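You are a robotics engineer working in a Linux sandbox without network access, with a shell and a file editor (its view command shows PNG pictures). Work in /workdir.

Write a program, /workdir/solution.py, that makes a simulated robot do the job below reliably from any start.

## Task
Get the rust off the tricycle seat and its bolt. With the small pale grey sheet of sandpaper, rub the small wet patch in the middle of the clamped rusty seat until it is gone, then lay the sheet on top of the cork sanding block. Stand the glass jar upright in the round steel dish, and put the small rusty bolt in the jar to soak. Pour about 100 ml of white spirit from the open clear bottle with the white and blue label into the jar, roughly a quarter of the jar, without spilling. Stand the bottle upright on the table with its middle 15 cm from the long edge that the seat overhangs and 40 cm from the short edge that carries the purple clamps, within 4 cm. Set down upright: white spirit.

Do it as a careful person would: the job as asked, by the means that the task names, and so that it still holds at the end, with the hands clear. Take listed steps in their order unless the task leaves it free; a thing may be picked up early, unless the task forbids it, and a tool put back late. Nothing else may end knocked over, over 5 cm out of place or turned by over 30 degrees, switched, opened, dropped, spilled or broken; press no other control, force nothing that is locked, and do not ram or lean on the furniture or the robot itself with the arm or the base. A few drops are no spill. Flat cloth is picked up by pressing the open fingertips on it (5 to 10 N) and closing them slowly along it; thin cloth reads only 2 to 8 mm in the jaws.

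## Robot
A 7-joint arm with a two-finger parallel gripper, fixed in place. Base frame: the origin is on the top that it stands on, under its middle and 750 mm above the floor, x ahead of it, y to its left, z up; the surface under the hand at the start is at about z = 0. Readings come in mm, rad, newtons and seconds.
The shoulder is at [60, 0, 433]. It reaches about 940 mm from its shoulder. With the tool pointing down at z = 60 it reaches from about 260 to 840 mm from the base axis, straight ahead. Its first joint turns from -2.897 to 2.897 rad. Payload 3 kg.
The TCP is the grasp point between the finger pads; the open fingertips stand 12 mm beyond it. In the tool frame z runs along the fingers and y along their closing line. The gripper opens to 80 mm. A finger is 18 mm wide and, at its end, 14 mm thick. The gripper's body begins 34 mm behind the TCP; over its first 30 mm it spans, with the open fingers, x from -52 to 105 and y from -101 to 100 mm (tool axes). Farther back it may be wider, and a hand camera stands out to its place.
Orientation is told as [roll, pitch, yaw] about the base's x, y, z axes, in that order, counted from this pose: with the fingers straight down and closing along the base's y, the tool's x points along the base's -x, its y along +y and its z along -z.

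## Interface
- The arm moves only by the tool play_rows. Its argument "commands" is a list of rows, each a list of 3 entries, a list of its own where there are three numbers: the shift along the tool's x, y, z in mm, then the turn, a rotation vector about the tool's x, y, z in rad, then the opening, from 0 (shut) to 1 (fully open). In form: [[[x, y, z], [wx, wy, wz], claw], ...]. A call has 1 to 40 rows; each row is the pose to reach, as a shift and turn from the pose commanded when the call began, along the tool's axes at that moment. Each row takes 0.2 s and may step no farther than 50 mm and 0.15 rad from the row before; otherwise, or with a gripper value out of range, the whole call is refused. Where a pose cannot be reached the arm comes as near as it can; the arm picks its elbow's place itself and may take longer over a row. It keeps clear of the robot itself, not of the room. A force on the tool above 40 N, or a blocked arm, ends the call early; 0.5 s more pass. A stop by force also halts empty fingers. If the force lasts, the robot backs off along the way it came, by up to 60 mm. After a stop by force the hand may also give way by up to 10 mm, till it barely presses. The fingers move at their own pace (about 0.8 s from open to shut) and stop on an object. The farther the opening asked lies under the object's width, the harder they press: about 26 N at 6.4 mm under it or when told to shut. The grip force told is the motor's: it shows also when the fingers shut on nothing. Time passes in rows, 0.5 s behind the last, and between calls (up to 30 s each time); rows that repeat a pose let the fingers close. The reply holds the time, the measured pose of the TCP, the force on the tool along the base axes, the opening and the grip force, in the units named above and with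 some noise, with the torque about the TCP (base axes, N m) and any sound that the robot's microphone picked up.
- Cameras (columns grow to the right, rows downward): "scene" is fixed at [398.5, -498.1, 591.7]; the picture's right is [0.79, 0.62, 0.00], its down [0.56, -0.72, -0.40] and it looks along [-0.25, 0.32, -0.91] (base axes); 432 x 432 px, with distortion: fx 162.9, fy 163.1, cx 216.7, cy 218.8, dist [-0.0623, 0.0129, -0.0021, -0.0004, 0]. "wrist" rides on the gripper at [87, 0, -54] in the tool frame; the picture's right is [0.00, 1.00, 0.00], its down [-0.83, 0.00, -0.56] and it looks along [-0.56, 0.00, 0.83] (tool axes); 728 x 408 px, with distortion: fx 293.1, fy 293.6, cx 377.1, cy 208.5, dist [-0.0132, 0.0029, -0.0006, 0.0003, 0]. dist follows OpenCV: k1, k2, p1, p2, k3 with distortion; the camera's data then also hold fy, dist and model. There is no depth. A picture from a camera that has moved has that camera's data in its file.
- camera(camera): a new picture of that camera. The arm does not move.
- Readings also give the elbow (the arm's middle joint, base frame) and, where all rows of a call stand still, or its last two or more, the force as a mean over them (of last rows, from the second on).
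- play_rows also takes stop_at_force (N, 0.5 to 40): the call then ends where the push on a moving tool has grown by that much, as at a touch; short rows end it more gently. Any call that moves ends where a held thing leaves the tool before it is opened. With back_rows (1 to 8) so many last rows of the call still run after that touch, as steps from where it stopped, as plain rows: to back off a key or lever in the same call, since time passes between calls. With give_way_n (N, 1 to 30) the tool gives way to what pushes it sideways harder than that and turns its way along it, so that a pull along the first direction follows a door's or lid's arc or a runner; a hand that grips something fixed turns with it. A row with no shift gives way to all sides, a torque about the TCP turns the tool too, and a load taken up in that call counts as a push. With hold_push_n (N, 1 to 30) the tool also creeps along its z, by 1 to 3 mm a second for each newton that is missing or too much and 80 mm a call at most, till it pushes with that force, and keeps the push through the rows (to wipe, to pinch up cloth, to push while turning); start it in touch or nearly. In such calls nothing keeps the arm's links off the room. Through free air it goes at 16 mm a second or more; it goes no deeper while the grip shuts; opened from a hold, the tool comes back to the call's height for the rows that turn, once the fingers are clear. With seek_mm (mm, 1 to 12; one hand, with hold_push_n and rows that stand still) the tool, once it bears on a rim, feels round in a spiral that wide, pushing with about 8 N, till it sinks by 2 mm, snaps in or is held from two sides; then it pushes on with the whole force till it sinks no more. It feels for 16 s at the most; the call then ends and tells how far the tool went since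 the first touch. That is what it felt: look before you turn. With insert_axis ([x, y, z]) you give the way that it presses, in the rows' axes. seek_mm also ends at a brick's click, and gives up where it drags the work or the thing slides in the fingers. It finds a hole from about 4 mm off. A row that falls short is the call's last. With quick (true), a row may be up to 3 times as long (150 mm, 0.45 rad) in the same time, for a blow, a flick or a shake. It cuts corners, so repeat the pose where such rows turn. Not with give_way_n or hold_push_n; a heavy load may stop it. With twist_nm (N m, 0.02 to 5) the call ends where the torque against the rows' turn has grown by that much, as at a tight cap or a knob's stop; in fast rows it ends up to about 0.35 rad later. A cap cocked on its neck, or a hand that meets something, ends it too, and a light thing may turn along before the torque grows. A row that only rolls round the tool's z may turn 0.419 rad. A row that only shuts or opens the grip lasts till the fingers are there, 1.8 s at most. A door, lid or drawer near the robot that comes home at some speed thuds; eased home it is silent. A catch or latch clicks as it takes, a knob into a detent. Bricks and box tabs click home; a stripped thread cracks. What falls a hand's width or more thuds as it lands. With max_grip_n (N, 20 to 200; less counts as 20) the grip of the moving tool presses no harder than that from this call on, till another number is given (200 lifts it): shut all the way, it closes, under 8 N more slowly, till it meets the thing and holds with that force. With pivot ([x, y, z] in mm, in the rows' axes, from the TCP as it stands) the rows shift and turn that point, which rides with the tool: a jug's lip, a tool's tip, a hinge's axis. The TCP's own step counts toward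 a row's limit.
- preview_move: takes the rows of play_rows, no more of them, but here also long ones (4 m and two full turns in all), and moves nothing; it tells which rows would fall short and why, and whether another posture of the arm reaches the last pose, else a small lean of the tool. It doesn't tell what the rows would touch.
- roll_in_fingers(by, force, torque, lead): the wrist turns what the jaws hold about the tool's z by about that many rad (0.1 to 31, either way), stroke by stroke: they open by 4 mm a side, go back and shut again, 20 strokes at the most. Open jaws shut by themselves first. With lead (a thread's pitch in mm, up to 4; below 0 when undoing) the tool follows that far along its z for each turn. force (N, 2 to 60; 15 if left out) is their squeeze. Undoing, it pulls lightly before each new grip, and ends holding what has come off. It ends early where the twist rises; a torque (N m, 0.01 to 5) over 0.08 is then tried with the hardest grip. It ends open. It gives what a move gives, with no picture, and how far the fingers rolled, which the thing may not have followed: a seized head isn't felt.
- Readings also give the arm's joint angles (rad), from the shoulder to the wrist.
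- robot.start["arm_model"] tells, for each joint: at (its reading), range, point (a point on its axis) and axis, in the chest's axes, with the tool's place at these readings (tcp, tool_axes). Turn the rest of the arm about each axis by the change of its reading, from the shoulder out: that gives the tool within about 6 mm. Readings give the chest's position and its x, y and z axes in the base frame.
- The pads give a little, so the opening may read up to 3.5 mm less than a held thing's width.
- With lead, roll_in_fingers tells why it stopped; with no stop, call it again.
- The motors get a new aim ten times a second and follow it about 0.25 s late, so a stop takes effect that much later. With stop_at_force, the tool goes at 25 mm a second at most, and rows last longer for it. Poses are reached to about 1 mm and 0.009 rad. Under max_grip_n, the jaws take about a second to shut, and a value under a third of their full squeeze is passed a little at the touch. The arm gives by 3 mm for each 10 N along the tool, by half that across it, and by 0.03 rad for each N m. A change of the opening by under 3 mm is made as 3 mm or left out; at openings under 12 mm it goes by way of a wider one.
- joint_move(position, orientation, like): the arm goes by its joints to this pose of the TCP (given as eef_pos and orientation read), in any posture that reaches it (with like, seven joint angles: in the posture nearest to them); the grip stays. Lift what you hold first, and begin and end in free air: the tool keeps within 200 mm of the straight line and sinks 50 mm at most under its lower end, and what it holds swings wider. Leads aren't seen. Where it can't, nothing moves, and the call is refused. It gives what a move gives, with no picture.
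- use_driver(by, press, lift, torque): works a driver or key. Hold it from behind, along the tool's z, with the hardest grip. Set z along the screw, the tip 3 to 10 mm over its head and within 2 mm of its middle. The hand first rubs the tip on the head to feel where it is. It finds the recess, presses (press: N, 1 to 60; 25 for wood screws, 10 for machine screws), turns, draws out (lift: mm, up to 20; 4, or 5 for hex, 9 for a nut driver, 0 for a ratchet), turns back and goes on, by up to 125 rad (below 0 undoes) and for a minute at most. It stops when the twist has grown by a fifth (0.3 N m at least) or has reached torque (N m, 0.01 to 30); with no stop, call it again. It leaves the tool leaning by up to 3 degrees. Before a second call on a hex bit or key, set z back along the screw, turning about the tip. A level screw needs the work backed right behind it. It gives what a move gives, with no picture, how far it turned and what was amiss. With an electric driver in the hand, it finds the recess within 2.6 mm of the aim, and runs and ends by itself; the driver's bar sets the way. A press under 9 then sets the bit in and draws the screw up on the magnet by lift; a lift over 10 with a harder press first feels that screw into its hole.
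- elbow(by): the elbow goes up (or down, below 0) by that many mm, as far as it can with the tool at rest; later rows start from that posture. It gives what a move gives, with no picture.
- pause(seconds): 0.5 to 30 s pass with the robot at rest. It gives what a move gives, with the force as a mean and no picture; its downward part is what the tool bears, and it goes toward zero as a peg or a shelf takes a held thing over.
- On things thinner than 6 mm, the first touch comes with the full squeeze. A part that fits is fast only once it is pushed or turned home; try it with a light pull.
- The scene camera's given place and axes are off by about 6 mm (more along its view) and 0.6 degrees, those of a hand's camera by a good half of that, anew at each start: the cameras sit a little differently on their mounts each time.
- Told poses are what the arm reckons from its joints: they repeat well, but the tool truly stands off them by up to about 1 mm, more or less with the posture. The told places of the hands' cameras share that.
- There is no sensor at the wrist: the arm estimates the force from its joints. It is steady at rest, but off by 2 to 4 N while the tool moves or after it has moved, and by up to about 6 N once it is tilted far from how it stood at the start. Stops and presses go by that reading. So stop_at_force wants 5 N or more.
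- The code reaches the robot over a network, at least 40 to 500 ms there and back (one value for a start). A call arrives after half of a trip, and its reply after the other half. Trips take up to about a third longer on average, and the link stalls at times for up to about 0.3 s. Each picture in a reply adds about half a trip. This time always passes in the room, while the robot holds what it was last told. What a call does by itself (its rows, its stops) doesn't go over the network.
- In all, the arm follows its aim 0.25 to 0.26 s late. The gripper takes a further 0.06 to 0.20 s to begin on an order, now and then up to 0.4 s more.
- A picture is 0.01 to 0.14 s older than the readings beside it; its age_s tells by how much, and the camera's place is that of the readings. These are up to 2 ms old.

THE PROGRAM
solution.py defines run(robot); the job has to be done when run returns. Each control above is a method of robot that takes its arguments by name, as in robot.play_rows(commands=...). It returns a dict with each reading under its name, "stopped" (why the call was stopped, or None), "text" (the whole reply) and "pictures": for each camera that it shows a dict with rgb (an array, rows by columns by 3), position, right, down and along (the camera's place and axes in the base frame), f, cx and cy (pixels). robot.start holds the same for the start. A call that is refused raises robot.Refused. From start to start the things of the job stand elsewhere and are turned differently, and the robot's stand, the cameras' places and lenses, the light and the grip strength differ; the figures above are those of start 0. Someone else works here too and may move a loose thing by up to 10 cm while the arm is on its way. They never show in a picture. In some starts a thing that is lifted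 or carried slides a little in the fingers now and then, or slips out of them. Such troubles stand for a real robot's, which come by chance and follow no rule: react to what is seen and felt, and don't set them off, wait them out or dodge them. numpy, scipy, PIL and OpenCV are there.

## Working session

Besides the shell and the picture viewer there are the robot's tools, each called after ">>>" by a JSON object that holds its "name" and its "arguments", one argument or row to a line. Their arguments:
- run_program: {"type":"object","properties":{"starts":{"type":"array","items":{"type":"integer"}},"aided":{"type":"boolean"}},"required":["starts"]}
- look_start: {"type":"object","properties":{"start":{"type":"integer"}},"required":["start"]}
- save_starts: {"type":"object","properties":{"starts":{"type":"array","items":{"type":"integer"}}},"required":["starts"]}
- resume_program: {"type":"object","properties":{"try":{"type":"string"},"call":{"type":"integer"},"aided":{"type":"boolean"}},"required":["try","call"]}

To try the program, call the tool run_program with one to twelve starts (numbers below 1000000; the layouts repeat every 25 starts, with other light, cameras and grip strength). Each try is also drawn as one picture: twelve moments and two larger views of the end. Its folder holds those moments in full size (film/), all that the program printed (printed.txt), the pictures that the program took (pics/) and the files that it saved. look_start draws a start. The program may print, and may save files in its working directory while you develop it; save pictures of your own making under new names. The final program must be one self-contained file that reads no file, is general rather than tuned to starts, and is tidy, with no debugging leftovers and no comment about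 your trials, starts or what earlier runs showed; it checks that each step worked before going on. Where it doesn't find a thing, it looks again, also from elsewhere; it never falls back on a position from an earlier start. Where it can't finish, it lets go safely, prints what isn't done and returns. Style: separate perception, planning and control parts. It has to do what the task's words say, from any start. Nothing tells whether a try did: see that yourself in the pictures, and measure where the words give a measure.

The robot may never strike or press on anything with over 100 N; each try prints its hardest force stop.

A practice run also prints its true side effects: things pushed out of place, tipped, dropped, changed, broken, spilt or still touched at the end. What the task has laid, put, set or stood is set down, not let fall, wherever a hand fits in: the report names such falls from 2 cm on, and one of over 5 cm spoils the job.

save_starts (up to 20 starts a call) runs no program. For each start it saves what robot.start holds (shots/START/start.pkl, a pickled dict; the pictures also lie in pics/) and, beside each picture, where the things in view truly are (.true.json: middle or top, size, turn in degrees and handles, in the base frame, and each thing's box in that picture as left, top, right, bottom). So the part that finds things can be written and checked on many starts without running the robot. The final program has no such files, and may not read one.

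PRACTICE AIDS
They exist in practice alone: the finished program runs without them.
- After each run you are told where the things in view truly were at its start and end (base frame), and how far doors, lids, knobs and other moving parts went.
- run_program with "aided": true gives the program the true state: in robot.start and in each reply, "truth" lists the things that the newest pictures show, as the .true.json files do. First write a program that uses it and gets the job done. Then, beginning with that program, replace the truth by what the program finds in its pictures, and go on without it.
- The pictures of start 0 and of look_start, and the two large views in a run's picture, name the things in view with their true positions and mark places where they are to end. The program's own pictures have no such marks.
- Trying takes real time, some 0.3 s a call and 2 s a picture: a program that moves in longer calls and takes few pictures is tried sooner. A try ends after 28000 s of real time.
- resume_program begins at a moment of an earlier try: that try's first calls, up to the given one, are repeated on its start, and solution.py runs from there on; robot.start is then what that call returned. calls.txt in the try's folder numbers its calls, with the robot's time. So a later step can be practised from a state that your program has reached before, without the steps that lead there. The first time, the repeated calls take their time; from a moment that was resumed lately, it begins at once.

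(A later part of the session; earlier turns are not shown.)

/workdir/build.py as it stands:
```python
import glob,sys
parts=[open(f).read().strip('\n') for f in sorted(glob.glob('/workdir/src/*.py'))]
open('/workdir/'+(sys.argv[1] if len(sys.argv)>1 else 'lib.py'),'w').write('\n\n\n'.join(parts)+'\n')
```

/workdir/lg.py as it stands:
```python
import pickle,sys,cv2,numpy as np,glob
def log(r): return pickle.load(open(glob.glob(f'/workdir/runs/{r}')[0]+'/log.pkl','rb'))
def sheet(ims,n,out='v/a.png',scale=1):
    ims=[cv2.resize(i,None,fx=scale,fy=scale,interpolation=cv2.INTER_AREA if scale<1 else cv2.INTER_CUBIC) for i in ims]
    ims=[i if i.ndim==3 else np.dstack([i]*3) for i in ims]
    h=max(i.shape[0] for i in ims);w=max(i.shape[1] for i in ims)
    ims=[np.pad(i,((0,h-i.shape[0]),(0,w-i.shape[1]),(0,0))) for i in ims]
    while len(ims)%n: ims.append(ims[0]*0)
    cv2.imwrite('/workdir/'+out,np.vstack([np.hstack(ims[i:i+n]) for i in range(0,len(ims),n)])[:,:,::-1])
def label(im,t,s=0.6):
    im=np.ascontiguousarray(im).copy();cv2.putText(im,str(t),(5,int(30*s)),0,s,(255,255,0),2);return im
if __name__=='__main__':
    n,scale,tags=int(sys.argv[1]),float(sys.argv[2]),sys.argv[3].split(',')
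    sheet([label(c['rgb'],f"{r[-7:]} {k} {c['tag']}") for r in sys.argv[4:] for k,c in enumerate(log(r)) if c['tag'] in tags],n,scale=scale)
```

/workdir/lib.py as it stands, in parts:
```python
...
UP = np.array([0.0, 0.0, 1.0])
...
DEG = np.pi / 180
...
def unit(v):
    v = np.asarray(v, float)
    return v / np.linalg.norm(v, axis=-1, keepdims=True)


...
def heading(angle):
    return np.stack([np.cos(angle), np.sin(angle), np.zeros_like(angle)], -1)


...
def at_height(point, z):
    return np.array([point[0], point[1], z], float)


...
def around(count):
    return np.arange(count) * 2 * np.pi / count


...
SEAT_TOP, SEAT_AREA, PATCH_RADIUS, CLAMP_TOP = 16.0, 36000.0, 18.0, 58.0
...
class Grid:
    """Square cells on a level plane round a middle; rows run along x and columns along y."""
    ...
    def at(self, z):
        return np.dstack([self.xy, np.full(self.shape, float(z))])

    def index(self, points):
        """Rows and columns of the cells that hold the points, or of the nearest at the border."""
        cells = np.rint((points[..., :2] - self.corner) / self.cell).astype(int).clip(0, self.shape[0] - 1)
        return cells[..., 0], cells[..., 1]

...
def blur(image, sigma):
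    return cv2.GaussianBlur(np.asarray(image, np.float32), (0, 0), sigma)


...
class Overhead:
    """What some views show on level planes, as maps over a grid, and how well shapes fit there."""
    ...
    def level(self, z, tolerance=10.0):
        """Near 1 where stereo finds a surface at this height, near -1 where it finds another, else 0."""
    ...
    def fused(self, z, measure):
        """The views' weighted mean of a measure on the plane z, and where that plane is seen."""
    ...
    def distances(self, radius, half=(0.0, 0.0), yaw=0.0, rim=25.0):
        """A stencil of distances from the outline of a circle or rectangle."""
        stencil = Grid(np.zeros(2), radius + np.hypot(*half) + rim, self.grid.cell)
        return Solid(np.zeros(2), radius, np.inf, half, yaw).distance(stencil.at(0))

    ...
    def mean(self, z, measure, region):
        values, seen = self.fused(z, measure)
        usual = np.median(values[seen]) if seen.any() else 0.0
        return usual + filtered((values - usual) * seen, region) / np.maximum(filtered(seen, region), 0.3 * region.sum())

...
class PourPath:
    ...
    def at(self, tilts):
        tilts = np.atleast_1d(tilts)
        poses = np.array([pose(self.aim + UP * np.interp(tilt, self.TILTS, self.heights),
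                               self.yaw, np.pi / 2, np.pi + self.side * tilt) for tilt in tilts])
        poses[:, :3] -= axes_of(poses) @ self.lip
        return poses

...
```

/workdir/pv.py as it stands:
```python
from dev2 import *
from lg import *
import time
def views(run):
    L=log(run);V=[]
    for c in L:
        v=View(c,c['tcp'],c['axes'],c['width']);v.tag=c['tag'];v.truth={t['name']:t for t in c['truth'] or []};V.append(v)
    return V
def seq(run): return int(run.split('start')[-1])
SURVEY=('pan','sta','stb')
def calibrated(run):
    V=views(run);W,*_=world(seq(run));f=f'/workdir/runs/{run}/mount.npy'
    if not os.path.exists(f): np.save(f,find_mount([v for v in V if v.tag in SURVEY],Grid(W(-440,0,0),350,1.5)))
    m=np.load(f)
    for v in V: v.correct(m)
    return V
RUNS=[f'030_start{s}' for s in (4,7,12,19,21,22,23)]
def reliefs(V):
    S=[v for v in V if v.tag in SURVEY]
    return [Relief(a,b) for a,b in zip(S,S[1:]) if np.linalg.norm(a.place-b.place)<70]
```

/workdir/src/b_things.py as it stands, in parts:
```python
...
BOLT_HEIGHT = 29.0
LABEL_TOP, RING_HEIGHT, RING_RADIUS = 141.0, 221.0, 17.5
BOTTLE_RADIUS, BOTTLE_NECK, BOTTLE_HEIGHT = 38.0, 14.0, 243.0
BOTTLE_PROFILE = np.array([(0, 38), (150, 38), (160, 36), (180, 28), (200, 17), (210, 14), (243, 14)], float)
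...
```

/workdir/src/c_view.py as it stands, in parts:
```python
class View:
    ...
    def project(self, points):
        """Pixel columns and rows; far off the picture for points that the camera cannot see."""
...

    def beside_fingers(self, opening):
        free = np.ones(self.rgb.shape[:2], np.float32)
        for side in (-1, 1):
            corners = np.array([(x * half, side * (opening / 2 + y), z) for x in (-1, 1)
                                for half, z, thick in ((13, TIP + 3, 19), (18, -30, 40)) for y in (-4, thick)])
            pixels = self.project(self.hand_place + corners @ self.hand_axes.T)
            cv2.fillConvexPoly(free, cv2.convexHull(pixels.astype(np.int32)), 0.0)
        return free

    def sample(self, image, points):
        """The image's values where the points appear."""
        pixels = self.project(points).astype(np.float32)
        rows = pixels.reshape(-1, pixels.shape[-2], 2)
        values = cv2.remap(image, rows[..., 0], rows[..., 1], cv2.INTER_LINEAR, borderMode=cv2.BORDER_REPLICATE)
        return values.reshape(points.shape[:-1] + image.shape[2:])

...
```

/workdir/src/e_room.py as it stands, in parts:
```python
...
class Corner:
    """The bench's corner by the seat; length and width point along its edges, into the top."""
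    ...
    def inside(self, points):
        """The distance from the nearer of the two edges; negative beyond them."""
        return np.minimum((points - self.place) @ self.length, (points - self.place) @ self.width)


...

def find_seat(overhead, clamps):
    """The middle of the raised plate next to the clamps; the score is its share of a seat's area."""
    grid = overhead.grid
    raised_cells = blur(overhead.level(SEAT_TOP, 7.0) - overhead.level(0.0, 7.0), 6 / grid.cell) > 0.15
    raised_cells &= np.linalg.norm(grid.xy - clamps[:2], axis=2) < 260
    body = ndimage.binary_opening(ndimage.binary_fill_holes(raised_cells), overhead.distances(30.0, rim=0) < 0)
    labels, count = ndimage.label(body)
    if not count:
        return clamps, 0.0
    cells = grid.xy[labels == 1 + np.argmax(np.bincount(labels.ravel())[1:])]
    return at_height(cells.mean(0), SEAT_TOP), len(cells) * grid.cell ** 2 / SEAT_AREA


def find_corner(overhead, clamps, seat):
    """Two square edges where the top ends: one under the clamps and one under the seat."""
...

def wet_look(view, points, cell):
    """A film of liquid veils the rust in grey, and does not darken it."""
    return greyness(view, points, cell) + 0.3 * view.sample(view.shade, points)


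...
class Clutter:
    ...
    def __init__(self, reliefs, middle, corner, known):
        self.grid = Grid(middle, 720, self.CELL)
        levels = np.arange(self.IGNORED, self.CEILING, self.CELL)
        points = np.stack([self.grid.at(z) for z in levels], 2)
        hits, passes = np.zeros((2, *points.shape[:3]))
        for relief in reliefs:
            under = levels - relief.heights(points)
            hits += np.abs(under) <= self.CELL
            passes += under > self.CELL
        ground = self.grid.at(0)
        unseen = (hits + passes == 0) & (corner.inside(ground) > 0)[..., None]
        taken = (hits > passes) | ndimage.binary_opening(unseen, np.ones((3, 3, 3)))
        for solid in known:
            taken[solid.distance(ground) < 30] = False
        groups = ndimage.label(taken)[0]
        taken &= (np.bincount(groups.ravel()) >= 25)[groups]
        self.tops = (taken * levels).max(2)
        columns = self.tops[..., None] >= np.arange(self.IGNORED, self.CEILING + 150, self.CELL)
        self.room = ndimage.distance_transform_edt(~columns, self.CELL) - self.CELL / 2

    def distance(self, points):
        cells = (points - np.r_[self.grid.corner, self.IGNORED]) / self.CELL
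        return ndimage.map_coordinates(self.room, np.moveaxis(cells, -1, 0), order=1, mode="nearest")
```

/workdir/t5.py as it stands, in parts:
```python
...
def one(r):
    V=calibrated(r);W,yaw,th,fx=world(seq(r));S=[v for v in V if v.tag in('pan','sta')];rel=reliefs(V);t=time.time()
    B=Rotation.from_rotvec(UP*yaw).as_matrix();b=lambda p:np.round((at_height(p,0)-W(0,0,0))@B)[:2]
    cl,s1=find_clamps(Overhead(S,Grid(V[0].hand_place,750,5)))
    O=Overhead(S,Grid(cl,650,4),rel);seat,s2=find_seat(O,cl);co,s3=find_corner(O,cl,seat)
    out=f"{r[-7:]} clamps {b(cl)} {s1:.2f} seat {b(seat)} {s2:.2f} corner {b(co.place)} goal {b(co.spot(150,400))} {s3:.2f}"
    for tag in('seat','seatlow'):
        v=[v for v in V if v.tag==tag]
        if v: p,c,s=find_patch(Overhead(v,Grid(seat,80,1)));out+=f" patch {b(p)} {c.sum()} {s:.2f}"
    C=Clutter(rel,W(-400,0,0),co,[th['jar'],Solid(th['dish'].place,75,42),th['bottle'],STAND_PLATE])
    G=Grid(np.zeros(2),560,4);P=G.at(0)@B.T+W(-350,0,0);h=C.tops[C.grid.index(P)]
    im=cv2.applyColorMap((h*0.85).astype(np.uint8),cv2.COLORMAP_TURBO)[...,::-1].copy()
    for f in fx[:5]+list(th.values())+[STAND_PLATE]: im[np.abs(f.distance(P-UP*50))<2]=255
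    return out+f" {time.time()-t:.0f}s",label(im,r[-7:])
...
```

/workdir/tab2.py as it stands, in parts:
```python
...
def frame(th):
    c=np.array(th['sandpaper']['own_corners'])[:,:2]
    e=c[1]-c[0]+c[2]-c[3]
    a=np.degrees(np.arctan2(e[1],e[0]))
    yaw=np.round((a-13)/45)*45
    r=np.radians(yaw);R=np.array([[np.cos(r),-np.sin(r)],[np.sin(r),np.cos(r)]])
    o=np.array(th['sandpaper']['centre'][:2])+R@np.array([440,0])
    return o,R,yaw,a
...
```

View /workdir/v/a.png

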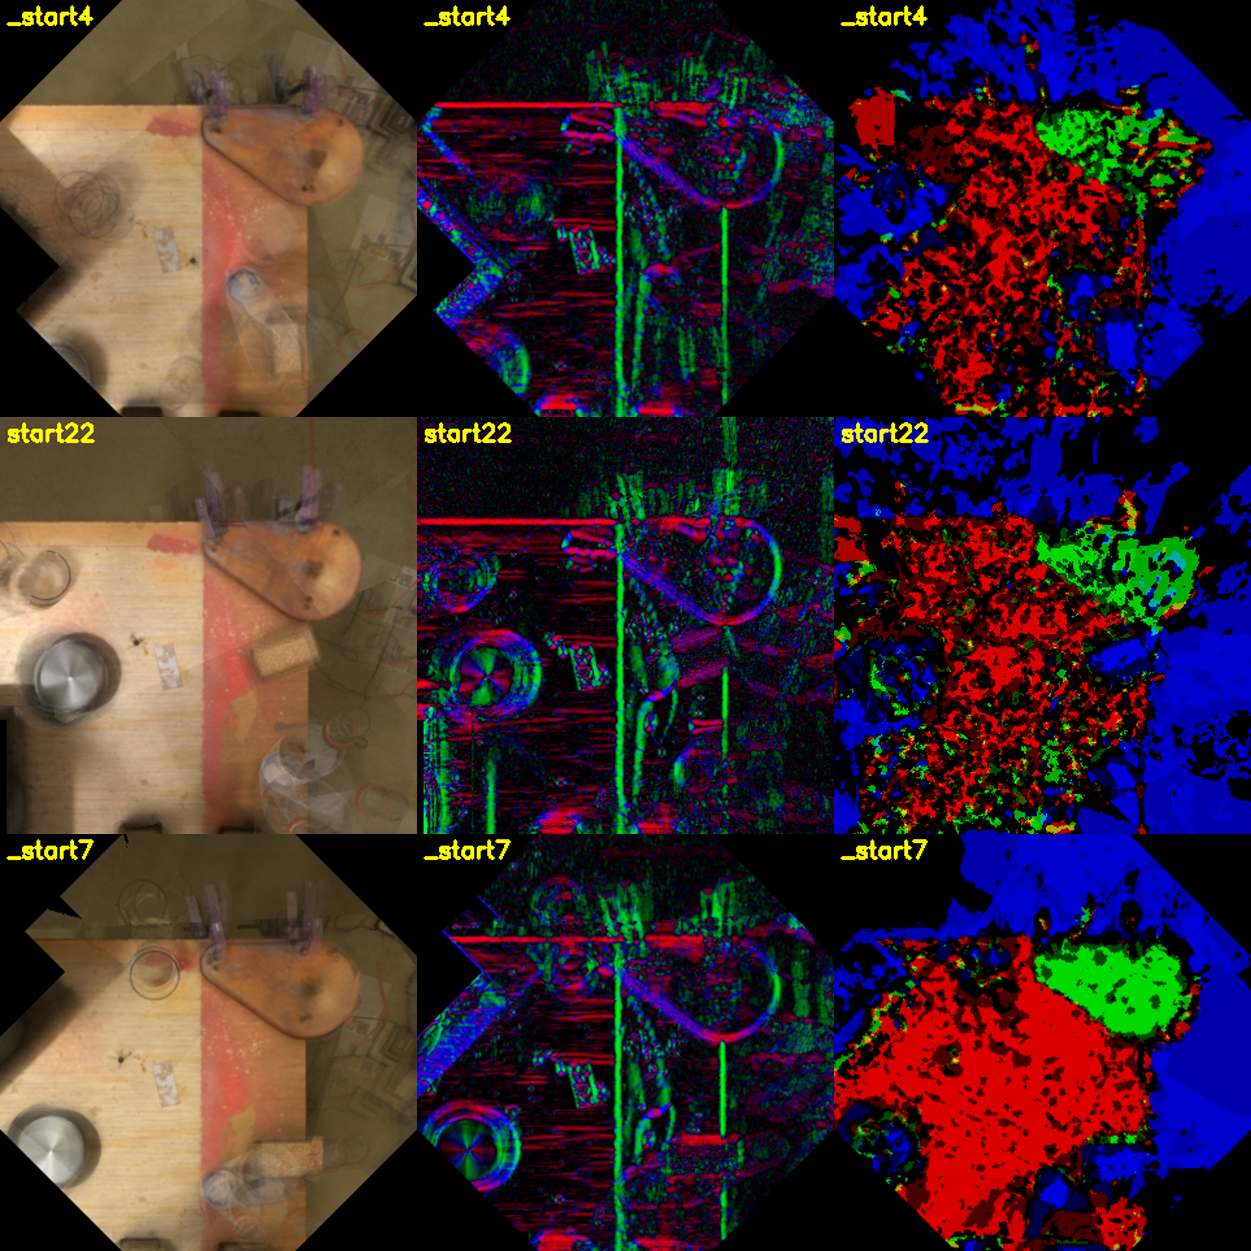

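```bash
cd /workdir && export OMP_NUM_THREADS=1 OPENBLAS_NUM_THREADS=1 && python - <<'E'
p='src/e_room.py';s=open(p).read()
a=s.index('def find_seat(');b=s.index('def wet_look(')
s=s[:a]+'''def find_corner(overhead, clamps):
    """Two square lines next to the clamps, with the top on one side of them and depth on the other."""
    edges, top = overhead.fused(0.0, edge_directions)[0], overhead.level(0.0, 60.0)
    offsets, bins = overhead.grid.at(0) - clamps, np.arange(-330.5, 331)

    def profile(values, yaw, cells):
        sums = np.histogram(offsets[cells] @ heading(yaw), bins, weights=values[cells])[0]
        return ndimage.gaussian_filter1d(sums, overhead.grid.cell) * overhead.grid.cell ** 2

    def lines(yaw, cells):
        return profile((edges * np.exp(-2j * yaw)).real, yaw, cells)

    def edge(inward, onward, farthest):
        along = offsets @ heading(onward)
        strip = (along > 100) & (along < 500)
        step = ndimage.correlate1d(profile(top, inward, strip), np.r_[-np.ones(60), np.ones(60)] / 120)
        score = np.where(np.abs(bins[1:]) < farthest, lines(inward, strip) + step, 0) / 400
        return score.max(), heading(inward) * (bins[score.argmax()] + 0.5)

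    def fit(length, width):
        (short, start), (long, side) = edge(length, width, 50), edge(width, length, 260)
        return Corner(clamps + start + side, heading(length), heading(width)), min(short, long) + 0.2 * max(short, long)

    strong = np.abs(edges) > 0.4
    square = max(around(720)[:180], key=lambda yaw: lines(yaw, strong).max() + lines(yaw + np.pi / 2, strong).max())
    return max((fit(yaw, yaw + hand * np.pi / 2) for yaw in square + around(4) for hand in (1, -1)), key=lambda f: f[1])


def find_seat(overhead, clamps):
    """The middle of the raised plate next to the clamps; the score is its share of a seat's area."""
    grid = overhead.grid
    raised_cells = blur(overhead.level(SEAT_TOP, 8.0) - overhead.level(0.0, 8.0), 8 / grid.cell) > 0.05
    raised_cells &= np.linalg.norm(grid.xy - clamps[:2], axis=2) < 260
    body = ndimage.binary_opening(ndimage.binary_fill_holes(raised_cells), overhead.distances(30.0, rim=0) < 0)
    labels, count = ndimage.label(body)
    if not count:
        return clamps, 0.0
    cells = grid.xy[labels == 1 + np.argmax(np.bincount(labels.ravel())[1:])]
    return at_height(cells.mean(0), SEAT_TOP), len(cells) * grid.cell ** 2 / SEAT_AREA


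'''+s[b:]
a=s.index("        ground = self.grid.at(0)\n        unseen");b=s.index("        for solid in known:")
s=s[:a]+'''        ground = self.grid.at(0)
        hidden = np.logical_and.accumulate(passes <= hits, 2) & (corner.inside(ground) > 0)[..., None]
        taken = (hits > passes + 1) | ndimage.binary_opening(hidden, np.ones((3, 3, 1)))
'''+s[b:]
open(p,'w').write(s)
p='t5.py';s=open(p).read()
s=s.replace("Grid(cl,650,4)","Grid(cl,520,3)").replace("find_corner(O,cl,seat)","find_corner(O,cl)").replace("th['bottle'],STAND","th['bottle'],th['block'],STAND")
open(p,'w').write(s)
E
python build.py && python t5.py && cp v/a.png v/b.png && python lg.py 3 0.62 bhigh,bback,bshut,tilt50,tilt78,bdone 029_start0 029_start3
```

```text
_start4 clamps [-722.  162.] 1.00 seat [-648.  179.] 0.63 corner [-720.   69.] goal [-320.  -81.] 0.99 patch [-657.  142.] 2443 0.13 patch [-658.  132.] 1487 0.16 2s
_start7 clamps [-720.  163.] 0.90 seat [-640.  231.] 1.25 corner [-720.   63.] goal [-319.  -83.] 0.90 patch [-605.  245.] 1333 0.22 patch [-618.  238.] 1021 0.30 2s
start12 clamps [-725.  170.] 1.00 seat [-630.  232.] 1.06 corner [-719.  270.] goal [-319.  120.] 1.12 patch [-603.  251.] 1851 0.17 patch [-613.  246.] 1381 0.41 2s
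start19 clamps [-720.  170.] 1.00 seat [-635.  247.] 1.17 corner [-716.  275.] goal [-318.  122.] 1.26 patch [-618.  243.] 1103 0.49 patch [-620.  241.] 1158 0.62 2s
start21 clamps [-725.  167.] 1.00 seat [-636.  234.] 1.38 corner [-721.   65.] goal [-319.  -81.] 0.98 patch [-606.  248.] 1387 0.21 patch [-618.  239.] 1072 0.31 2s
start22 clamps [-717.  169.] 1.00 seat [-636.  247.] 1.33 corner [-720.   69.] goal [-320.  -81.] 1.05 patch [-617.  242.] 1040 0.37 patch [-620.  241.] 1139 0.54 1s
start23 clamps [-722.  168.] 1.00 seat [-632.  236.] 1.30 corner [-719.  271.] goal [-319.  121.] 1.19 patch [-605.  249.] 1974 0.22 patch [-620.  239.] 1152 0.60 2s
```

View /workdir/v/b.png

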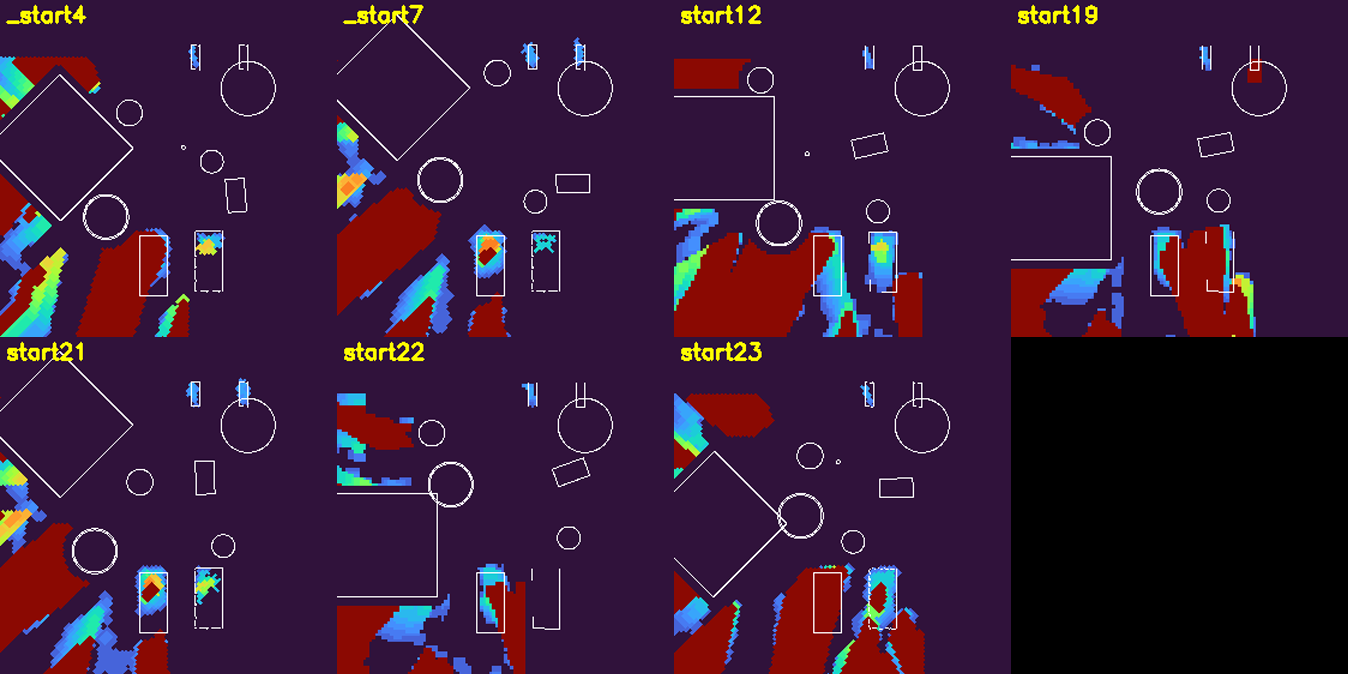

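View /workdir/v/a.png

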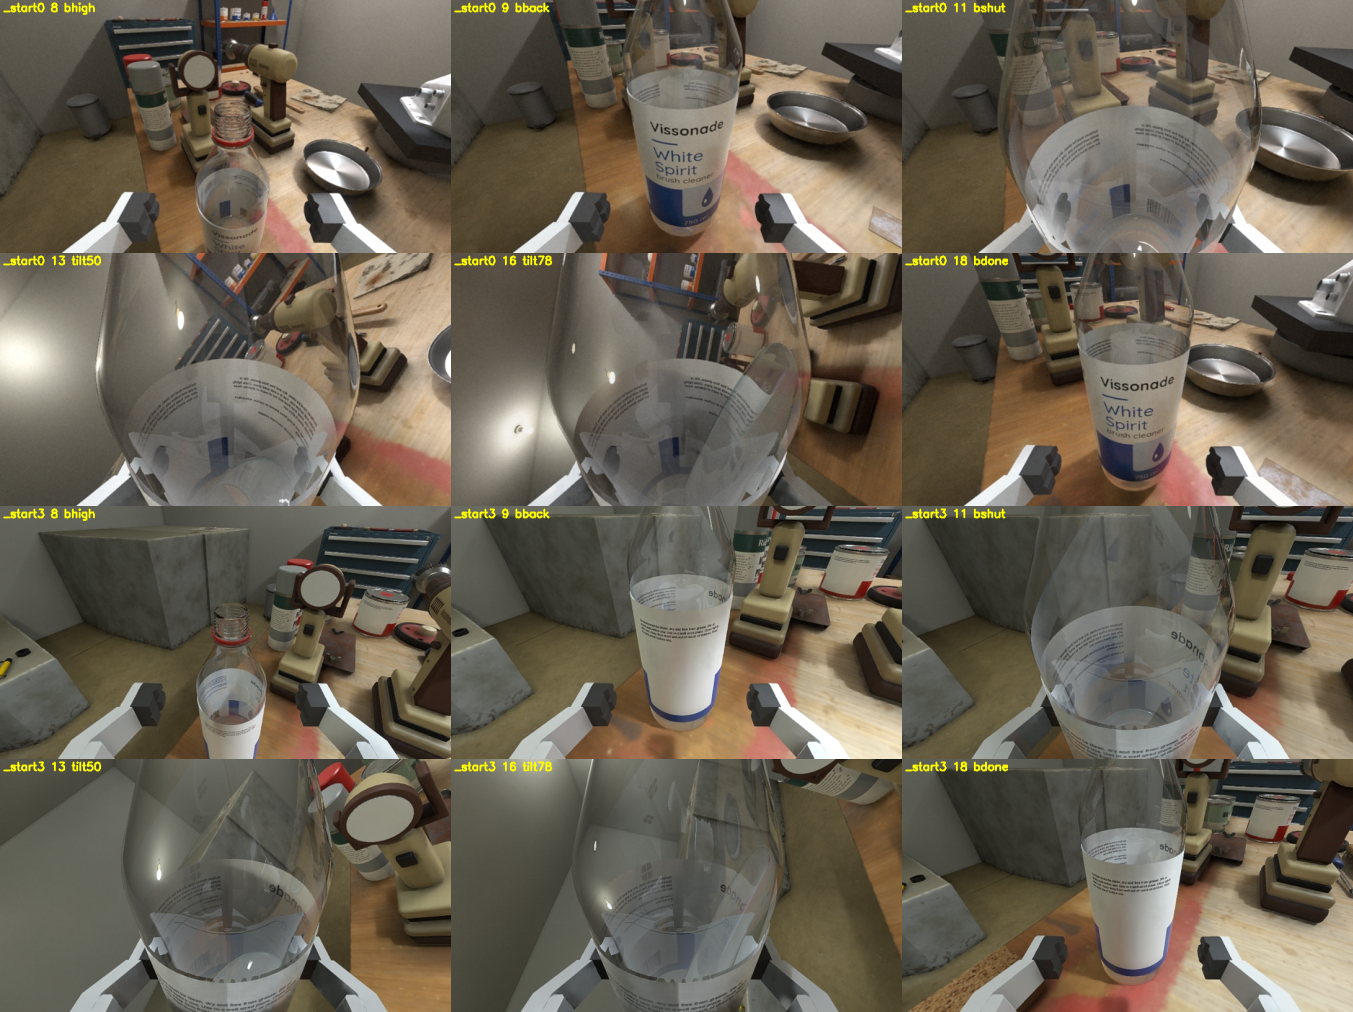

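```bash
cd /workdir && export OMP_NUM_THREADS=1 OPENBLAS_NUM_THREADS=1 && python - <<'E'
p='src/e_room.py';s=open(p).read()
s=s.replace("score = np.where(np.abs(bins[1:]) < farthest, lines(inward, strip) + step, 0) / 400","score = np.sqrt(lines(inward, strip).clip(0) * step.clip(0)) / 400 * (np.abs(bins[1:]) < farthest)")
a=s.index("        hidden = np.logical_and");b=s.index("        self.tops =")
s=s[:a]+'''        bare = blur(Overhead([], self.grid, reliefs).level(0.0, 20.0), 1.0) > 0.25
        unseen = (hits + passes == 0) & (~bare & (corner.inside(ground) > 0))[..., None]
        taken = (hits > passes) | ndimage.binary_opening(unseen, np.ones((3, 3, 3)))
        for solid in known:
            taken[solid.distance(ground) < 30] = False
        groups = ndimage.label(taken)[0]
        taken &= np.isin(groups, groups[..., 0]) & (np.bincount(groups.ravel()) >= 25)[groups]
'''+s[b:]
open(p,'w').write(s)
E
python build.py && python t5.py
```

```text
_start4 clamps [-722.  162.] 1.00 seat [-648.  179.] 0.63 corner [-721.  271.] goal [-321.  121.] 0.43 patch [-657.  142.] 2443 0.13 patch [-658.  132.] 1487 0.16 1s
_start7 clamps [-720.  163.] 0.90 seat [-640.  231.] 1.25 corner [-722.  265.] goal [-321.  119.] 0.38 patch [-605.  245.] 1333 0.22 patch [-618.  238.] 1021 0.30 1s
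start12 clamps [-725.  170.] 1.00 seat [-630.  232.] 1.06 corner [-719.  271.] goal [-319.  121.] 0.52 patch [-603.  251.] 1851 0.17 patch [-613.  246.] 1381 0.41 1s
start19 clamps [-720.  170.] 1.00 seat [-635.  247.] 1.17 corner [-716.  275.] goal [-318.  122.] 0.62 patch [-618.  243.] 1103 0.49 patch [-620.  241.] 1158 0.62 1s
start21 clamps [-725.  167.] 1.00 seat [-636.  234.] 1.38 corner [-722.  268.] goal [-321.  122.] 0.41 patch [-606.  248.] 1387 0.21 patch [-618.  239.] 1072 0.31 1s
start22 clamps [-717.  169.] 1.00 seat [-636.  247.] 1.33 corner [-720.  272.] goal [-320.  122.] 0.37 patch [-617.  242.] 1040 0.37 patch [-620.  241.] 1139 0.54 1s
start23 clamps [-722.  168.] 1.00 seat [-632.  236.] 1.30 corner [-720.  271.] goal [-320.  121.] 0.56 patch [-605.  249.] 1974 0.22 patch [-620.  239.] 1152 0.60 1s
```

View /workdir/v/a.png

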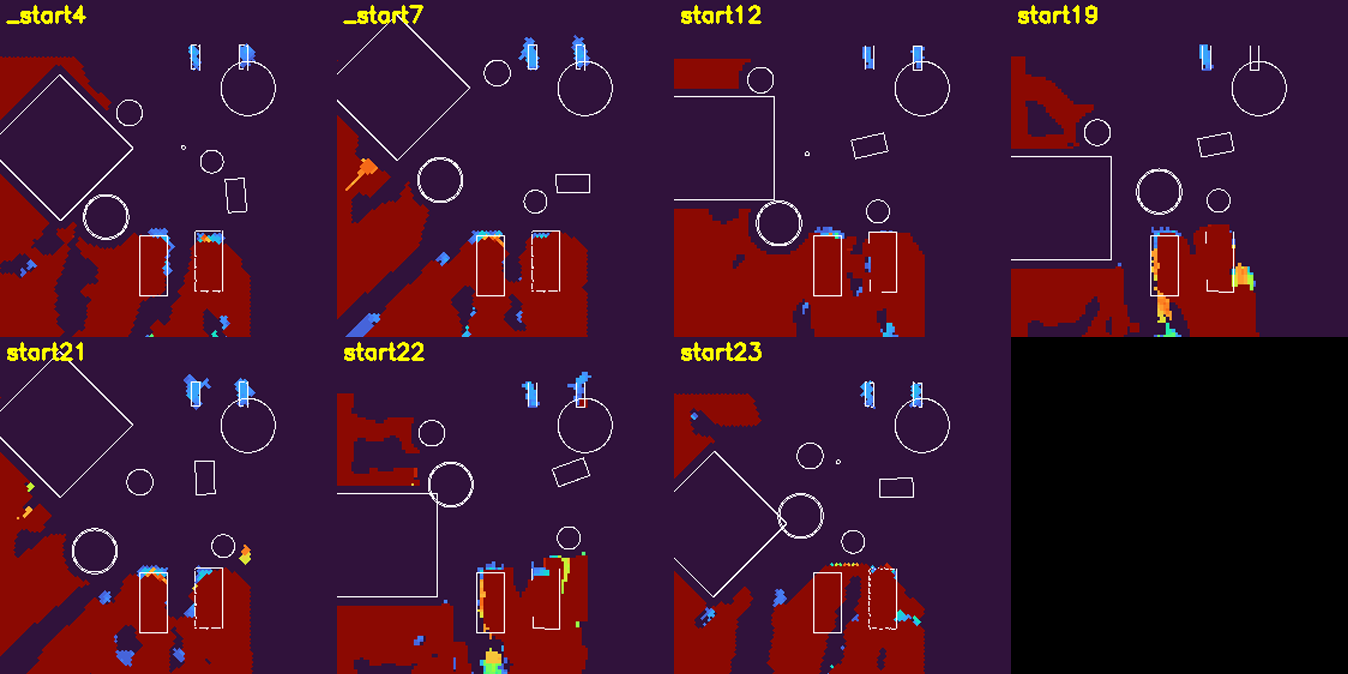

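```bash
cd /workdir && export OMP_NUM_THREADS=1 OPENBLAS_NUM_THREADS=1 && cat liq.py liqv.py && cat runs/028_start18/calls.txt | tail -40 | cut -c1-150 && ls runs/028_start18 runs/028_start18/pics runs/027_start18/pics; python - <<'E'
from lg import *
ims=[]
for r in ('029_start0','029_start1','029_start3','029_start6'):
    for c in log(r):
        if c['tag'] in('tilt72','tilt82'):
            g=np.log(c['rgb'].astype(np.float32).mean(2)+8);d=cv2.GaussianBlur(g,(0,0),0.8)-cv2.GaussianBlur(g,(0,0),12)
            ims.append(label(np.clip(128+600*d,0,255).astype(np.uint8)[40:,150:590][...,None].repeat(3,2),r[-6:]+c['tag']))
sheet(ims,4,scale=0.85)
E
```

```text
from dev2 import *
import geo
CAM_P=np.array([87,0,-54.]);CAM_R=np.array([[0,1,0],[-0.83,0,-0.56],[-0.56,0,0.83]]).T
CAM_R=Rotation.from_matrix(CAM_R).as_matrix()
def tool_of(c):
    Rc=np.array([c['right'],c['down'],c['along']]).T
    R=Rc@CAM_R.T
    return c['position']-R@CAM_P,R
ZS=np.arange(3.5,243,1.0)
def rin(z,wall=1.5): return np.interp(z,*BOTTLE_PROFILE.T)-wall
def volume(tilt,h,wall=1.5):
    """h: plane height: points with z*cos(tilt)-s*sin(tilt)<h, s toward low side"""
    r=rin(ZS,wall);s=np.clip((ZS*np.cos(tilt)-h)/max(np.sin(tilt),1e-6)/r,-1,1)
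    return (r*r*(np.arccos(s)-s*np.sqrt(1-s*s))).sum()/1000
def level(tilt,V,wall=1.5): return brentq(lambda h:volume(tilt,h,wall)-V,-100,260)
def shore(tilt,h,wall=1.5):
    z=np.arange(3,243,0.5);r=rin(z,wall);s=(z*np.cos(tilt)-h)/np.sin(tilt);ok=np.abs(s)<r
    w=np.sqrt(r[ok]**2-s[ok]**2)
    return np.r_[np.c_[s[ok],w,z[ok]],np.c_[s[ok],-w,z[ok]][::-1]]
if __name__=='__main__':
    for t in range(60,106,2):
        t*=DEG;print(round(t/DEG),round(volume(t,243*np.cos(t)-12.5*np.sin(t))),end=' | ')
    import glob
    ims=[]
    for f in sorted(glob.glob('runs/027_start18/pics/*wrist.png'))[1:]:
        c=geo.load(f);p,R=tool_of(c);ax=R[:,0];foot=p+R@[-100,0,6];tilt=np.arccos(ax[2])
        low=unit(-UP+ax*ax[2]);oth=np.cross(ax,low);B=np.array([low,oth,ax])
        im=cv2.resize(c['rgb'][:,:,::-1],None,fx=2,fy=2,interpolation=cv2.INTER_CUBIC)
        def draw(P,col):
            for u,v in geo.project(c,foot+P@B):
                if np.isfinite(u): cv2.circle(im,(int(u*2+.5),int(v*2+.5)),1,col,-1)
        draw(heading(around(60))*38+UP*138,(0,255,255))
        for V,col in((100,(0,0,255)),(150,(255,0,0))): draw(shore(tilt,level(tilt,V))[::8],col)
        cv2.putText(im,f"{tilt/DEG:.1f}",(370,30),0,1,(0,255,255),2)
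        ims.append(im[:,340:940])
    cv2.imwrite('v/a.png',np.vstack([np.hstack([ims[0],ims[2],ims[4]]),np.hstack([ims[5],ims[7],ims[9]])]))
from liq import *
from lg import *
def view(c,S=1.0,vols=((100,(255,0,0)),(150,(0,0,255)),(200,(0,255,0)))):
    p,R=tool_of(c);ax=R[:,0];foot=p+R@[-100,0,6];tilt=np.arccos(ax[2])
    low=unit(-UP+ax*ax[2]);oth=np.cross(ax,low);B=np.array([low,oth,ax])
    im=cv2.resize(c['rgb'],None,fx=S,fy=S,interpolation=cv2.INTER_CUBIC)
    def draw(P,col):
        for u,v in geo.project(c,foot+P@B):
            if np.isfinite(u): cv2.circle(im,(int(u*S+.5),int(v*S+.5)),1,col,-1)
    draw(heading(around(60))*38+UP*138,(255,255,0))
    if tilt>0.3:
      for V,col in vols: draw(shore(tilt,level(tilt,V))[::12],col)
    return label(im[:,int(180*S):int(580*S)],f"{tilt/DEG:.1f}")
if __name__=='__main__':
    tags=sys.argv[2].split(',')
    sheet([view(c) for r in sys.argv[3:] for c in log(r) if c['tag'] in tags],int(sys.argv[1]))
79 141.6 s camera
80 142.7 s play_rows
81 145.4 s pause
82 145.5 s camera
83 146.6 s play_rows
84 149.2 s pause
85 150.9 s play_rows
86 153.5 s pause
87 153.6 s camera
88 155.0 s play_rows
89 157.6 s pause
90 157.7 s camera
91 159.0 s play_rows
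92 163.6 s pause
93 163.8 s camera
94 164.0 s camera
95 166.4 s play_rows
96 169.1 s pause
97 169.2 s camera
98 171.9 s play_rows
99 173.5 s pause
100 173.7 s camera
101 173.9 s camera
102 174.9 s play_rows
103 179.5 s pause
104 179.7 s camera
105 182.3 s play_rows
106 185.0 s pause
107 185.1 s camera
108 188.0 s play_rows
109 193.6 s pause
110 193.7 s camera
111 196.6 s play_rows
112 199.2 s pause
113 199.4 s camera
114 200.9 s play_rows
115 203.5 s pause
116 203.6 s camera
117 208.7 s play_rows
118 209.0 s camera
runs/027_start18/pics:
066_wrist.json
066_wrist.png
075_wrist.json
075_wrist.png
078_wrist.json
078_wrist.png
082_wrist.json
082_wrist.png
085_wrist.json
085_wrist.png
089_wrist.json
089_wrist.png
092_wrist.json
092_wrist.png
096_wrist.json
096_wrist.png
099_wrist.json
099_wrist.png
103_wrist.json
103_wrist.png
106_wrist.json
106_wrist.png
107_scene.json
107_scene.png

runs/028_start18:
calls.txt
film
film.png
pics
printed.txt
solution.py

runs/028_start18/pics:
111_wrist.json
111_wrist.png
114_wrist.json
114_wrist.png
118_wrist.json
118_wrist.png
119_scene.json
119_scene.png
122_wrist.json
122_wrist.png
126_wrist.json
126_wrist.png
127_scene.json
127_scene.png
130_wrist.json
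130_wrist.png
134_wrist.json
134_wrist.png
137_wrist.json
137_wrist.png
141_wrist.json
141_wrist.png
144_wrist.json
144_wrist.png
147_wrist.json
147_wrist.png
```

View /workdir/v/a.png

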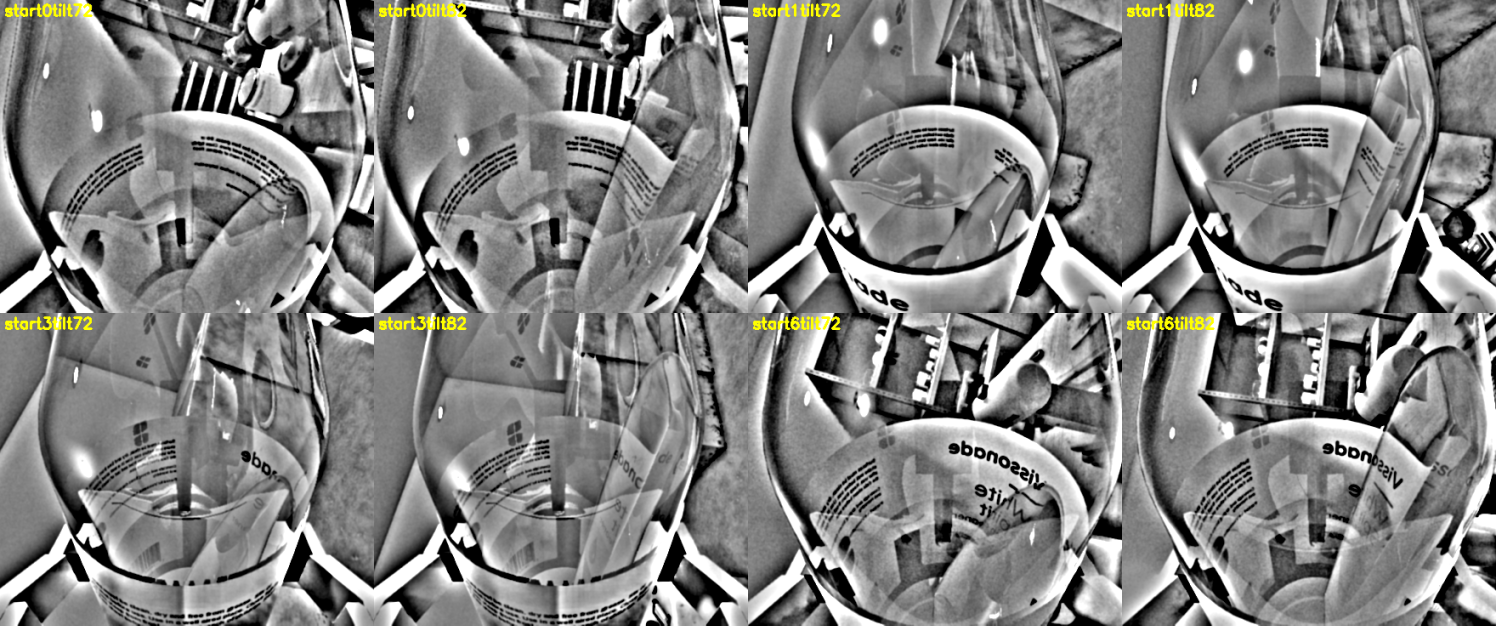

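```bash
cd /workdir && export OMP_NUM_THREADS=1 OPENBLAS_NUM_THREADS=1 && cat > src/f_bottle.py <<'E'
def edge_picture(view, faintest, spread):
    """The picture's edges as two layers: the cosine and sine of twice their normal's angle."""
    down, right = np.gradient(blur(view.shade, 1.0))
    slopes = right + 1j * down
    edges = slopes ** 2 / (np.abs(slopes) ** 2 + faintest ** 2) * view.free
    return blur(np.dstack([edges.real, edges.imag]), spread)


def along_curves(view, edges, curves):
    """How well the edges follow curves in space, whose points run along the last axis but one."""
    pixels = view.project(curves)
    steps = np.gradient(pixels @ [1, 1j], axis=-1)
    normals = -steps ** 2 / (np.abs(steps) ** 2 + 1e-9)
    values = view.sample(edges, curves) @ [1, 1j]
    inside = ((pixels > 0) & (pixels < np.array(edges.shape[1::-1]) - 1)).all(-1)
    return (values * normals.conj()).real * inside


def bottle_radius(heights):
    return np.interp(heights, *BOTTLE_PROFILE.T)


@dataclass
class BottlePose:
    """The middle of the label's upper edge, and the direction from foot to mouth; or many of them."""
    middle: np.ndarray
    axis: np.ndarray

    def at(self, height):
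        return self.middle + self.axis * (height - LABEL_TOP)

    def wall(self, heights, radii, angles, toward):
        """Points round the axis; the angles count from the side that faces in a direction."""
        axis = self.axis[..., None, :]
        first = unit(toward - axis * (toward * axis).sum(-1, keepdims=True))
        rays = first * np.cos(angles)[..., None] + np.cross(axis, first) * np.sin(angles)[..., None]
        return self.middle[..., None, :] + axis * (heights - LABEL_TOP)[..., None] + rays * radii[..., None]

    def curves(self, eye):
        """The label's two edges and the bottle's two contours, as seen from the eye."""
        toward = (eye - self.middle)[..., None, :]
        eye_height = (toward * self.axis[..., None, :]).sum(-1)
        eye_radius = np.sqrt((toward ** 2).sum(-1) - eye_height ** 2)
        heights, circle = np.linspace(LABEL_FOOT, 200, 90), around(90)
        radii = bottle_radius(heights)
        grazing = (radii - np.gradient(radii, heights) * (heights - LABEL_TOP - eye_height)) / eye_radius
        angles = np.arccos(grazing.clip(-1, 1))
        label = np.full(90, BOTTLE_RADIUS)
        return np.stack([self.wall(np.full(90, LABEL_TOP), label, circle, toward),
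                         self.wall(np.full(90, LABEL_FOOT), label, circle, toward),
                         self.wall(heights, radii, angles, toward), self.wall(heights, radii, -angles, toward)], -3)


def fit_bottle(views, guess, play):
    """The pose in tool axes that fits the views best, within a play of shifts and turns, and its score."""
    random = np.random.default_rng(0)

    def varied(changes):
        return BottlePose(guess.middle + changes[..., :3], unit(guess.axis + np.cross(changes[..., 3:], guess.axis)))

    def scores(changes, pictures):
        fits = [along_curves(view, edges, view.placed(varied(changes)).curves(view.place)).mean(-1) @ [2, 0.5, 1, 1]
                for view, edges in zip(views, pictures)]
        return np.mean(fits, 0) - 0.004 * ((changes / play) ** 2).sum(-1)

    best = random.normal(size=(1500, 6)) * play
    for spread, share in ((5.0, 0.0), (5.0, 0.3), (3.0, 0.2), (3.0, 0.12), (1.5, 0.08), (1.5, 0.05), (1.0, 0.03)):
        parents = best[random.integers(len(best), size=(3, 500))]
        children = parents[0] + 0.5 * (parents[1] - parents[2]) * (share > 0) + random.normal(size=(500, 6)) * play * share
        tried = np.vstack([best, children])
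        marks = scores(tried, [edge_picture(view, 0.02, spread) for view in views])
        best = tried[np.argsort(-marks)[:25]]
    return varied(best[0]), marks.max()


class Liquid:
    """The liquid in a bottle that is tilted from upright; its level counts up from the middle of the foot."""

    HEIGHTS = np.arange(BOTTLE_FLOOR + 0.5, BOTTLE_HEIGHT)

    def __init__(self, tilt):
        self.cos, self.sin = np.cos(tilt), max(np.sin(tilt), 1e-3)
        self.radii = bottle_radius(self.HEIGHTS) - BOTTLE_WALL

    def shore_angles(self, level):
        return np.arccos(((self.HEIGHTS * self.cos - level) / self.sin / self.radii).clip(-1, 1))

    def volume(self, level):
        angles = self.shore_angles(level)
        return (self.radii ** 2 * (angles - np.sin(2 * angles) / 2)).sum() / 1000

    def level(self, volume):
        return brentq(lambda level: self.volume(level) - volume, -300, 300)

    def kept(self, head):
        """What stays in the bottle while the liquid stands that high over the lip."""
        return self.volume(BOTTLE_HEIGHT * self.cos - self.radii[-1] * self.sin + head)


def shore_evidence(view, bottle, volumes):
    """For each volume, how well its shore line shows on the wall of the tilted bottle."""
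    bottle = view.placed(bottle)
    liquid = Liquid(np.arccos(bottle.axis[2]))
    angles = np.array([liquid.shore_angles(liquid.level(volume)) for volume in volumes])
    edges = edge_picture(view, 0.01, 1.2)
    evidence = 0.0
    for side in (1, -1):
        shores = bottle.wall(liquid.HEIGHTS, liquid.radii, side * angles, -UP)
        lengths = np.linalg.norm(np.gradient(view.project(shores), axis=1), axis=2).clip(0, 8)
        evidence += (along_curves(view, edges, shores) * lengths * (angles > 0) * (angles < np.pi)).sum(1)
    return evidence / view.focal[0]
E
python - <<'E'
p='src/c_view.py';s=open(p).read()
s=s.replace('''    def beside_fingers(self''','''    def placed(self, bottle):
        """A bottle's pose, turned from tool axes into the base frame."""
        return BottlePose(self.hand_place + bottle.middle @ self.hand_axes.T, bottle.axis @ self.hand_axes.T)

    def beside_fingers(self''')
open(p,'w').write(s)
p='src/b_things.py';s=open(p).read()
s=s.replace("LABEL_TOP, RING_HEIGHT, RING_RADIUS = 141.0,","BOTTLE_FLOOR, BOTTLE_WALL = 3.0, 1.5\nLABEL_FOOT, LABEL_TOP, RING_HEIGHT, RING_RADIUS = 24.0, 141.0,")
open(p,'w').write(s)
E
python build.py; cat > t7.py <<'E'
from pv import *
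def draw(im,v,P,col,S=1):
    for u,w in v.project(P.reshape(1,-1,3))[0]: cv2.circle(im,(int(u*S+.5),int(w*S+.5)),1,col,-1)
def plot(curves,xs,h=160,w=400,lo=-0.2,hi=1.0):
    im=np.zeros((h,w,3),np.uint8);X=lambda x:(x-xs[0])/(xs[-1]-xs[0])*(w-1)
    for x in range(0,int(xs[-1]),50): cv2.line(im,(int(X(x)),0),(int(X(x)),h),(70,70,70))
    for c,col in zip(curves,[(255,80,80),(80,255,80),(100,100,255),(255,255,255),(255,255,0)]):
        cv2.polylines(im,[np.c_[X(xs),(hi-c)/(hi-lo)*h].astype(np.int32)],False,col)
    return im
if __name__=='__main__':
  ims=[];pl=[]
  for r in ('029_start0','029_start1','029_start3','029_start6'):
    V=views(r);g=BottlePose(np.array([41.,0,6]),np.array([1.,0,0]));play=np.array([6,3,8,1e-3,.06,.03])
    for v in V:
        if v.tag in('bshut','tilt72','tilt78','tilt82'):
            t=time.time();b,s=fit_bottle([v],g,play);print(r,v.tag,b.middle,b.axis[1:]/DEG,round(s,2),round(time.time()-t,1))
    T=[v for v in V if v.tag in('tilt72','tilt78','tilt82')];b,s=fit_bottle(T,g,play);vol=np.arange(5,400,2.5)
    ev=[shore_evidence(v,b,vol) for v in T];print('   ',b.middle,b.axis[1:]/DEG,[vol[e.argmax()] for e in ev],vol[np.sum(ev,0).argmax()], T[0].focal, (T[0].told_place-T[0].hand_place)@T[0].hand_axes)
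    v=T[-1];im=v.rgb.astype(np.uint8).copy();B=v.placed(b);draw(im,v,B.curves(v.place)[:,::2],(255,255,0))
    L=Liquid(np.arccos(B.axis[2]));a=L.shore_angles(L.level(vol[np.sum(ev,0).argmax()]))
    for sd in(1,-1): draw(im,v,B.wall(L.HEIGHTS,L.radii,sd*a,-UP)[a>0][::5],(255,0,0))
    ims.append(np.vstack([im[:,170:590],plot(ev+[np.mean(ev,0)],vol,w=420)]))
  sheet(ims,4,scale=0.9)
E
python t7.py
```

```text
029_start0 bshut [39.49 -0.61  1.37] [ 0.78 -1.78] 1.12 0.6
029_start0 tilt72 [40.03 -1.36  1.73] [ 0.88 -1.04] 1.05 0.5
029_start0 tilt78 [19.97 -4.31 12.87] [-0.84  0.09] 0.6 0.5
029_start0 tilt82 [40.76 -0.97  1.88] [0.36 0.58] 0.68 0.5
    [39.85 -1.31  2.  ] [ 1.25 -1.61] [np.float64(125.0), np.float64(132.5), np.float64(132.5)] 130.0 [293.1 293.6] [ 87.33  -0.42 -52.89]
029_start1 bshut [33.54 -3.83 14.81] [-0.59 -5.01] 1.64 0.5
029_start1 tilt72 [32.97 -3.37 14.91] [-0.75 -4.97] 1.44 0.5
029_start1 tilt78 [30.02 -3.61 17.25] [-0.58 -8.4 ] 1.31 0.5
029_start1 tilt82 [30.75 -3.52 16.4 ] [ 0.52 -7.02] 1.16 0.5
    [31.36 -2.86 16.12] [ 0.53 -6.53] [np.float64(135.0), np.float64(142.5), np.float64(140.0)] 137.5 [293.1 293.6] [ 85.95  -0.22 -52.78]
029_start3 bshut [37.74 -2.09 10.74] [-1.08 -2.32] 1.38 0.5
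029_start3 tilt72 [56.01  0.01 15.85] [ 1.69 -7.62] 0.81 0.5
029_start3 tilt78 [58.05 -0.27 14.51] [-0.62 -7.87] 0.82 0.5
029_start3 tilt82 [47.31 -0.63 15.7 ] [ 0.75 -7.15] 0.65 0.5
    [56.13 -1.35 16.45] [ 1.88 -8.97] [np.float64(392.5), np.float64(362.5), np.float64(325.0)] 82.5 [293.1 293.6] [ 87.47   0.06 -54.71]
029_start6 bshut [41.22  0.94  2.31] [-0.1 -1.8] 1.2 0.5
029_start6 tilt72 [41.98  0.68  3.26] [ 0.39 -1.4 ] 1.11 0.5
029_start6 tilt78 [41.41  0.64  2.62] [ 0.93 -2.98] 0.91 0.4
029_start6 tilt82 [38.48 -4.49 17.2 ] [-3.38  3.7 ] 0.93 0.4
    [41.85  0.94  3.21] [ 1.02 -1.68] [np.float64(130.0), np.float64(135.0), np.float64(145.0)] 135.0 [293.1 293.6] [ 87.44   0.03 -52.87]
```

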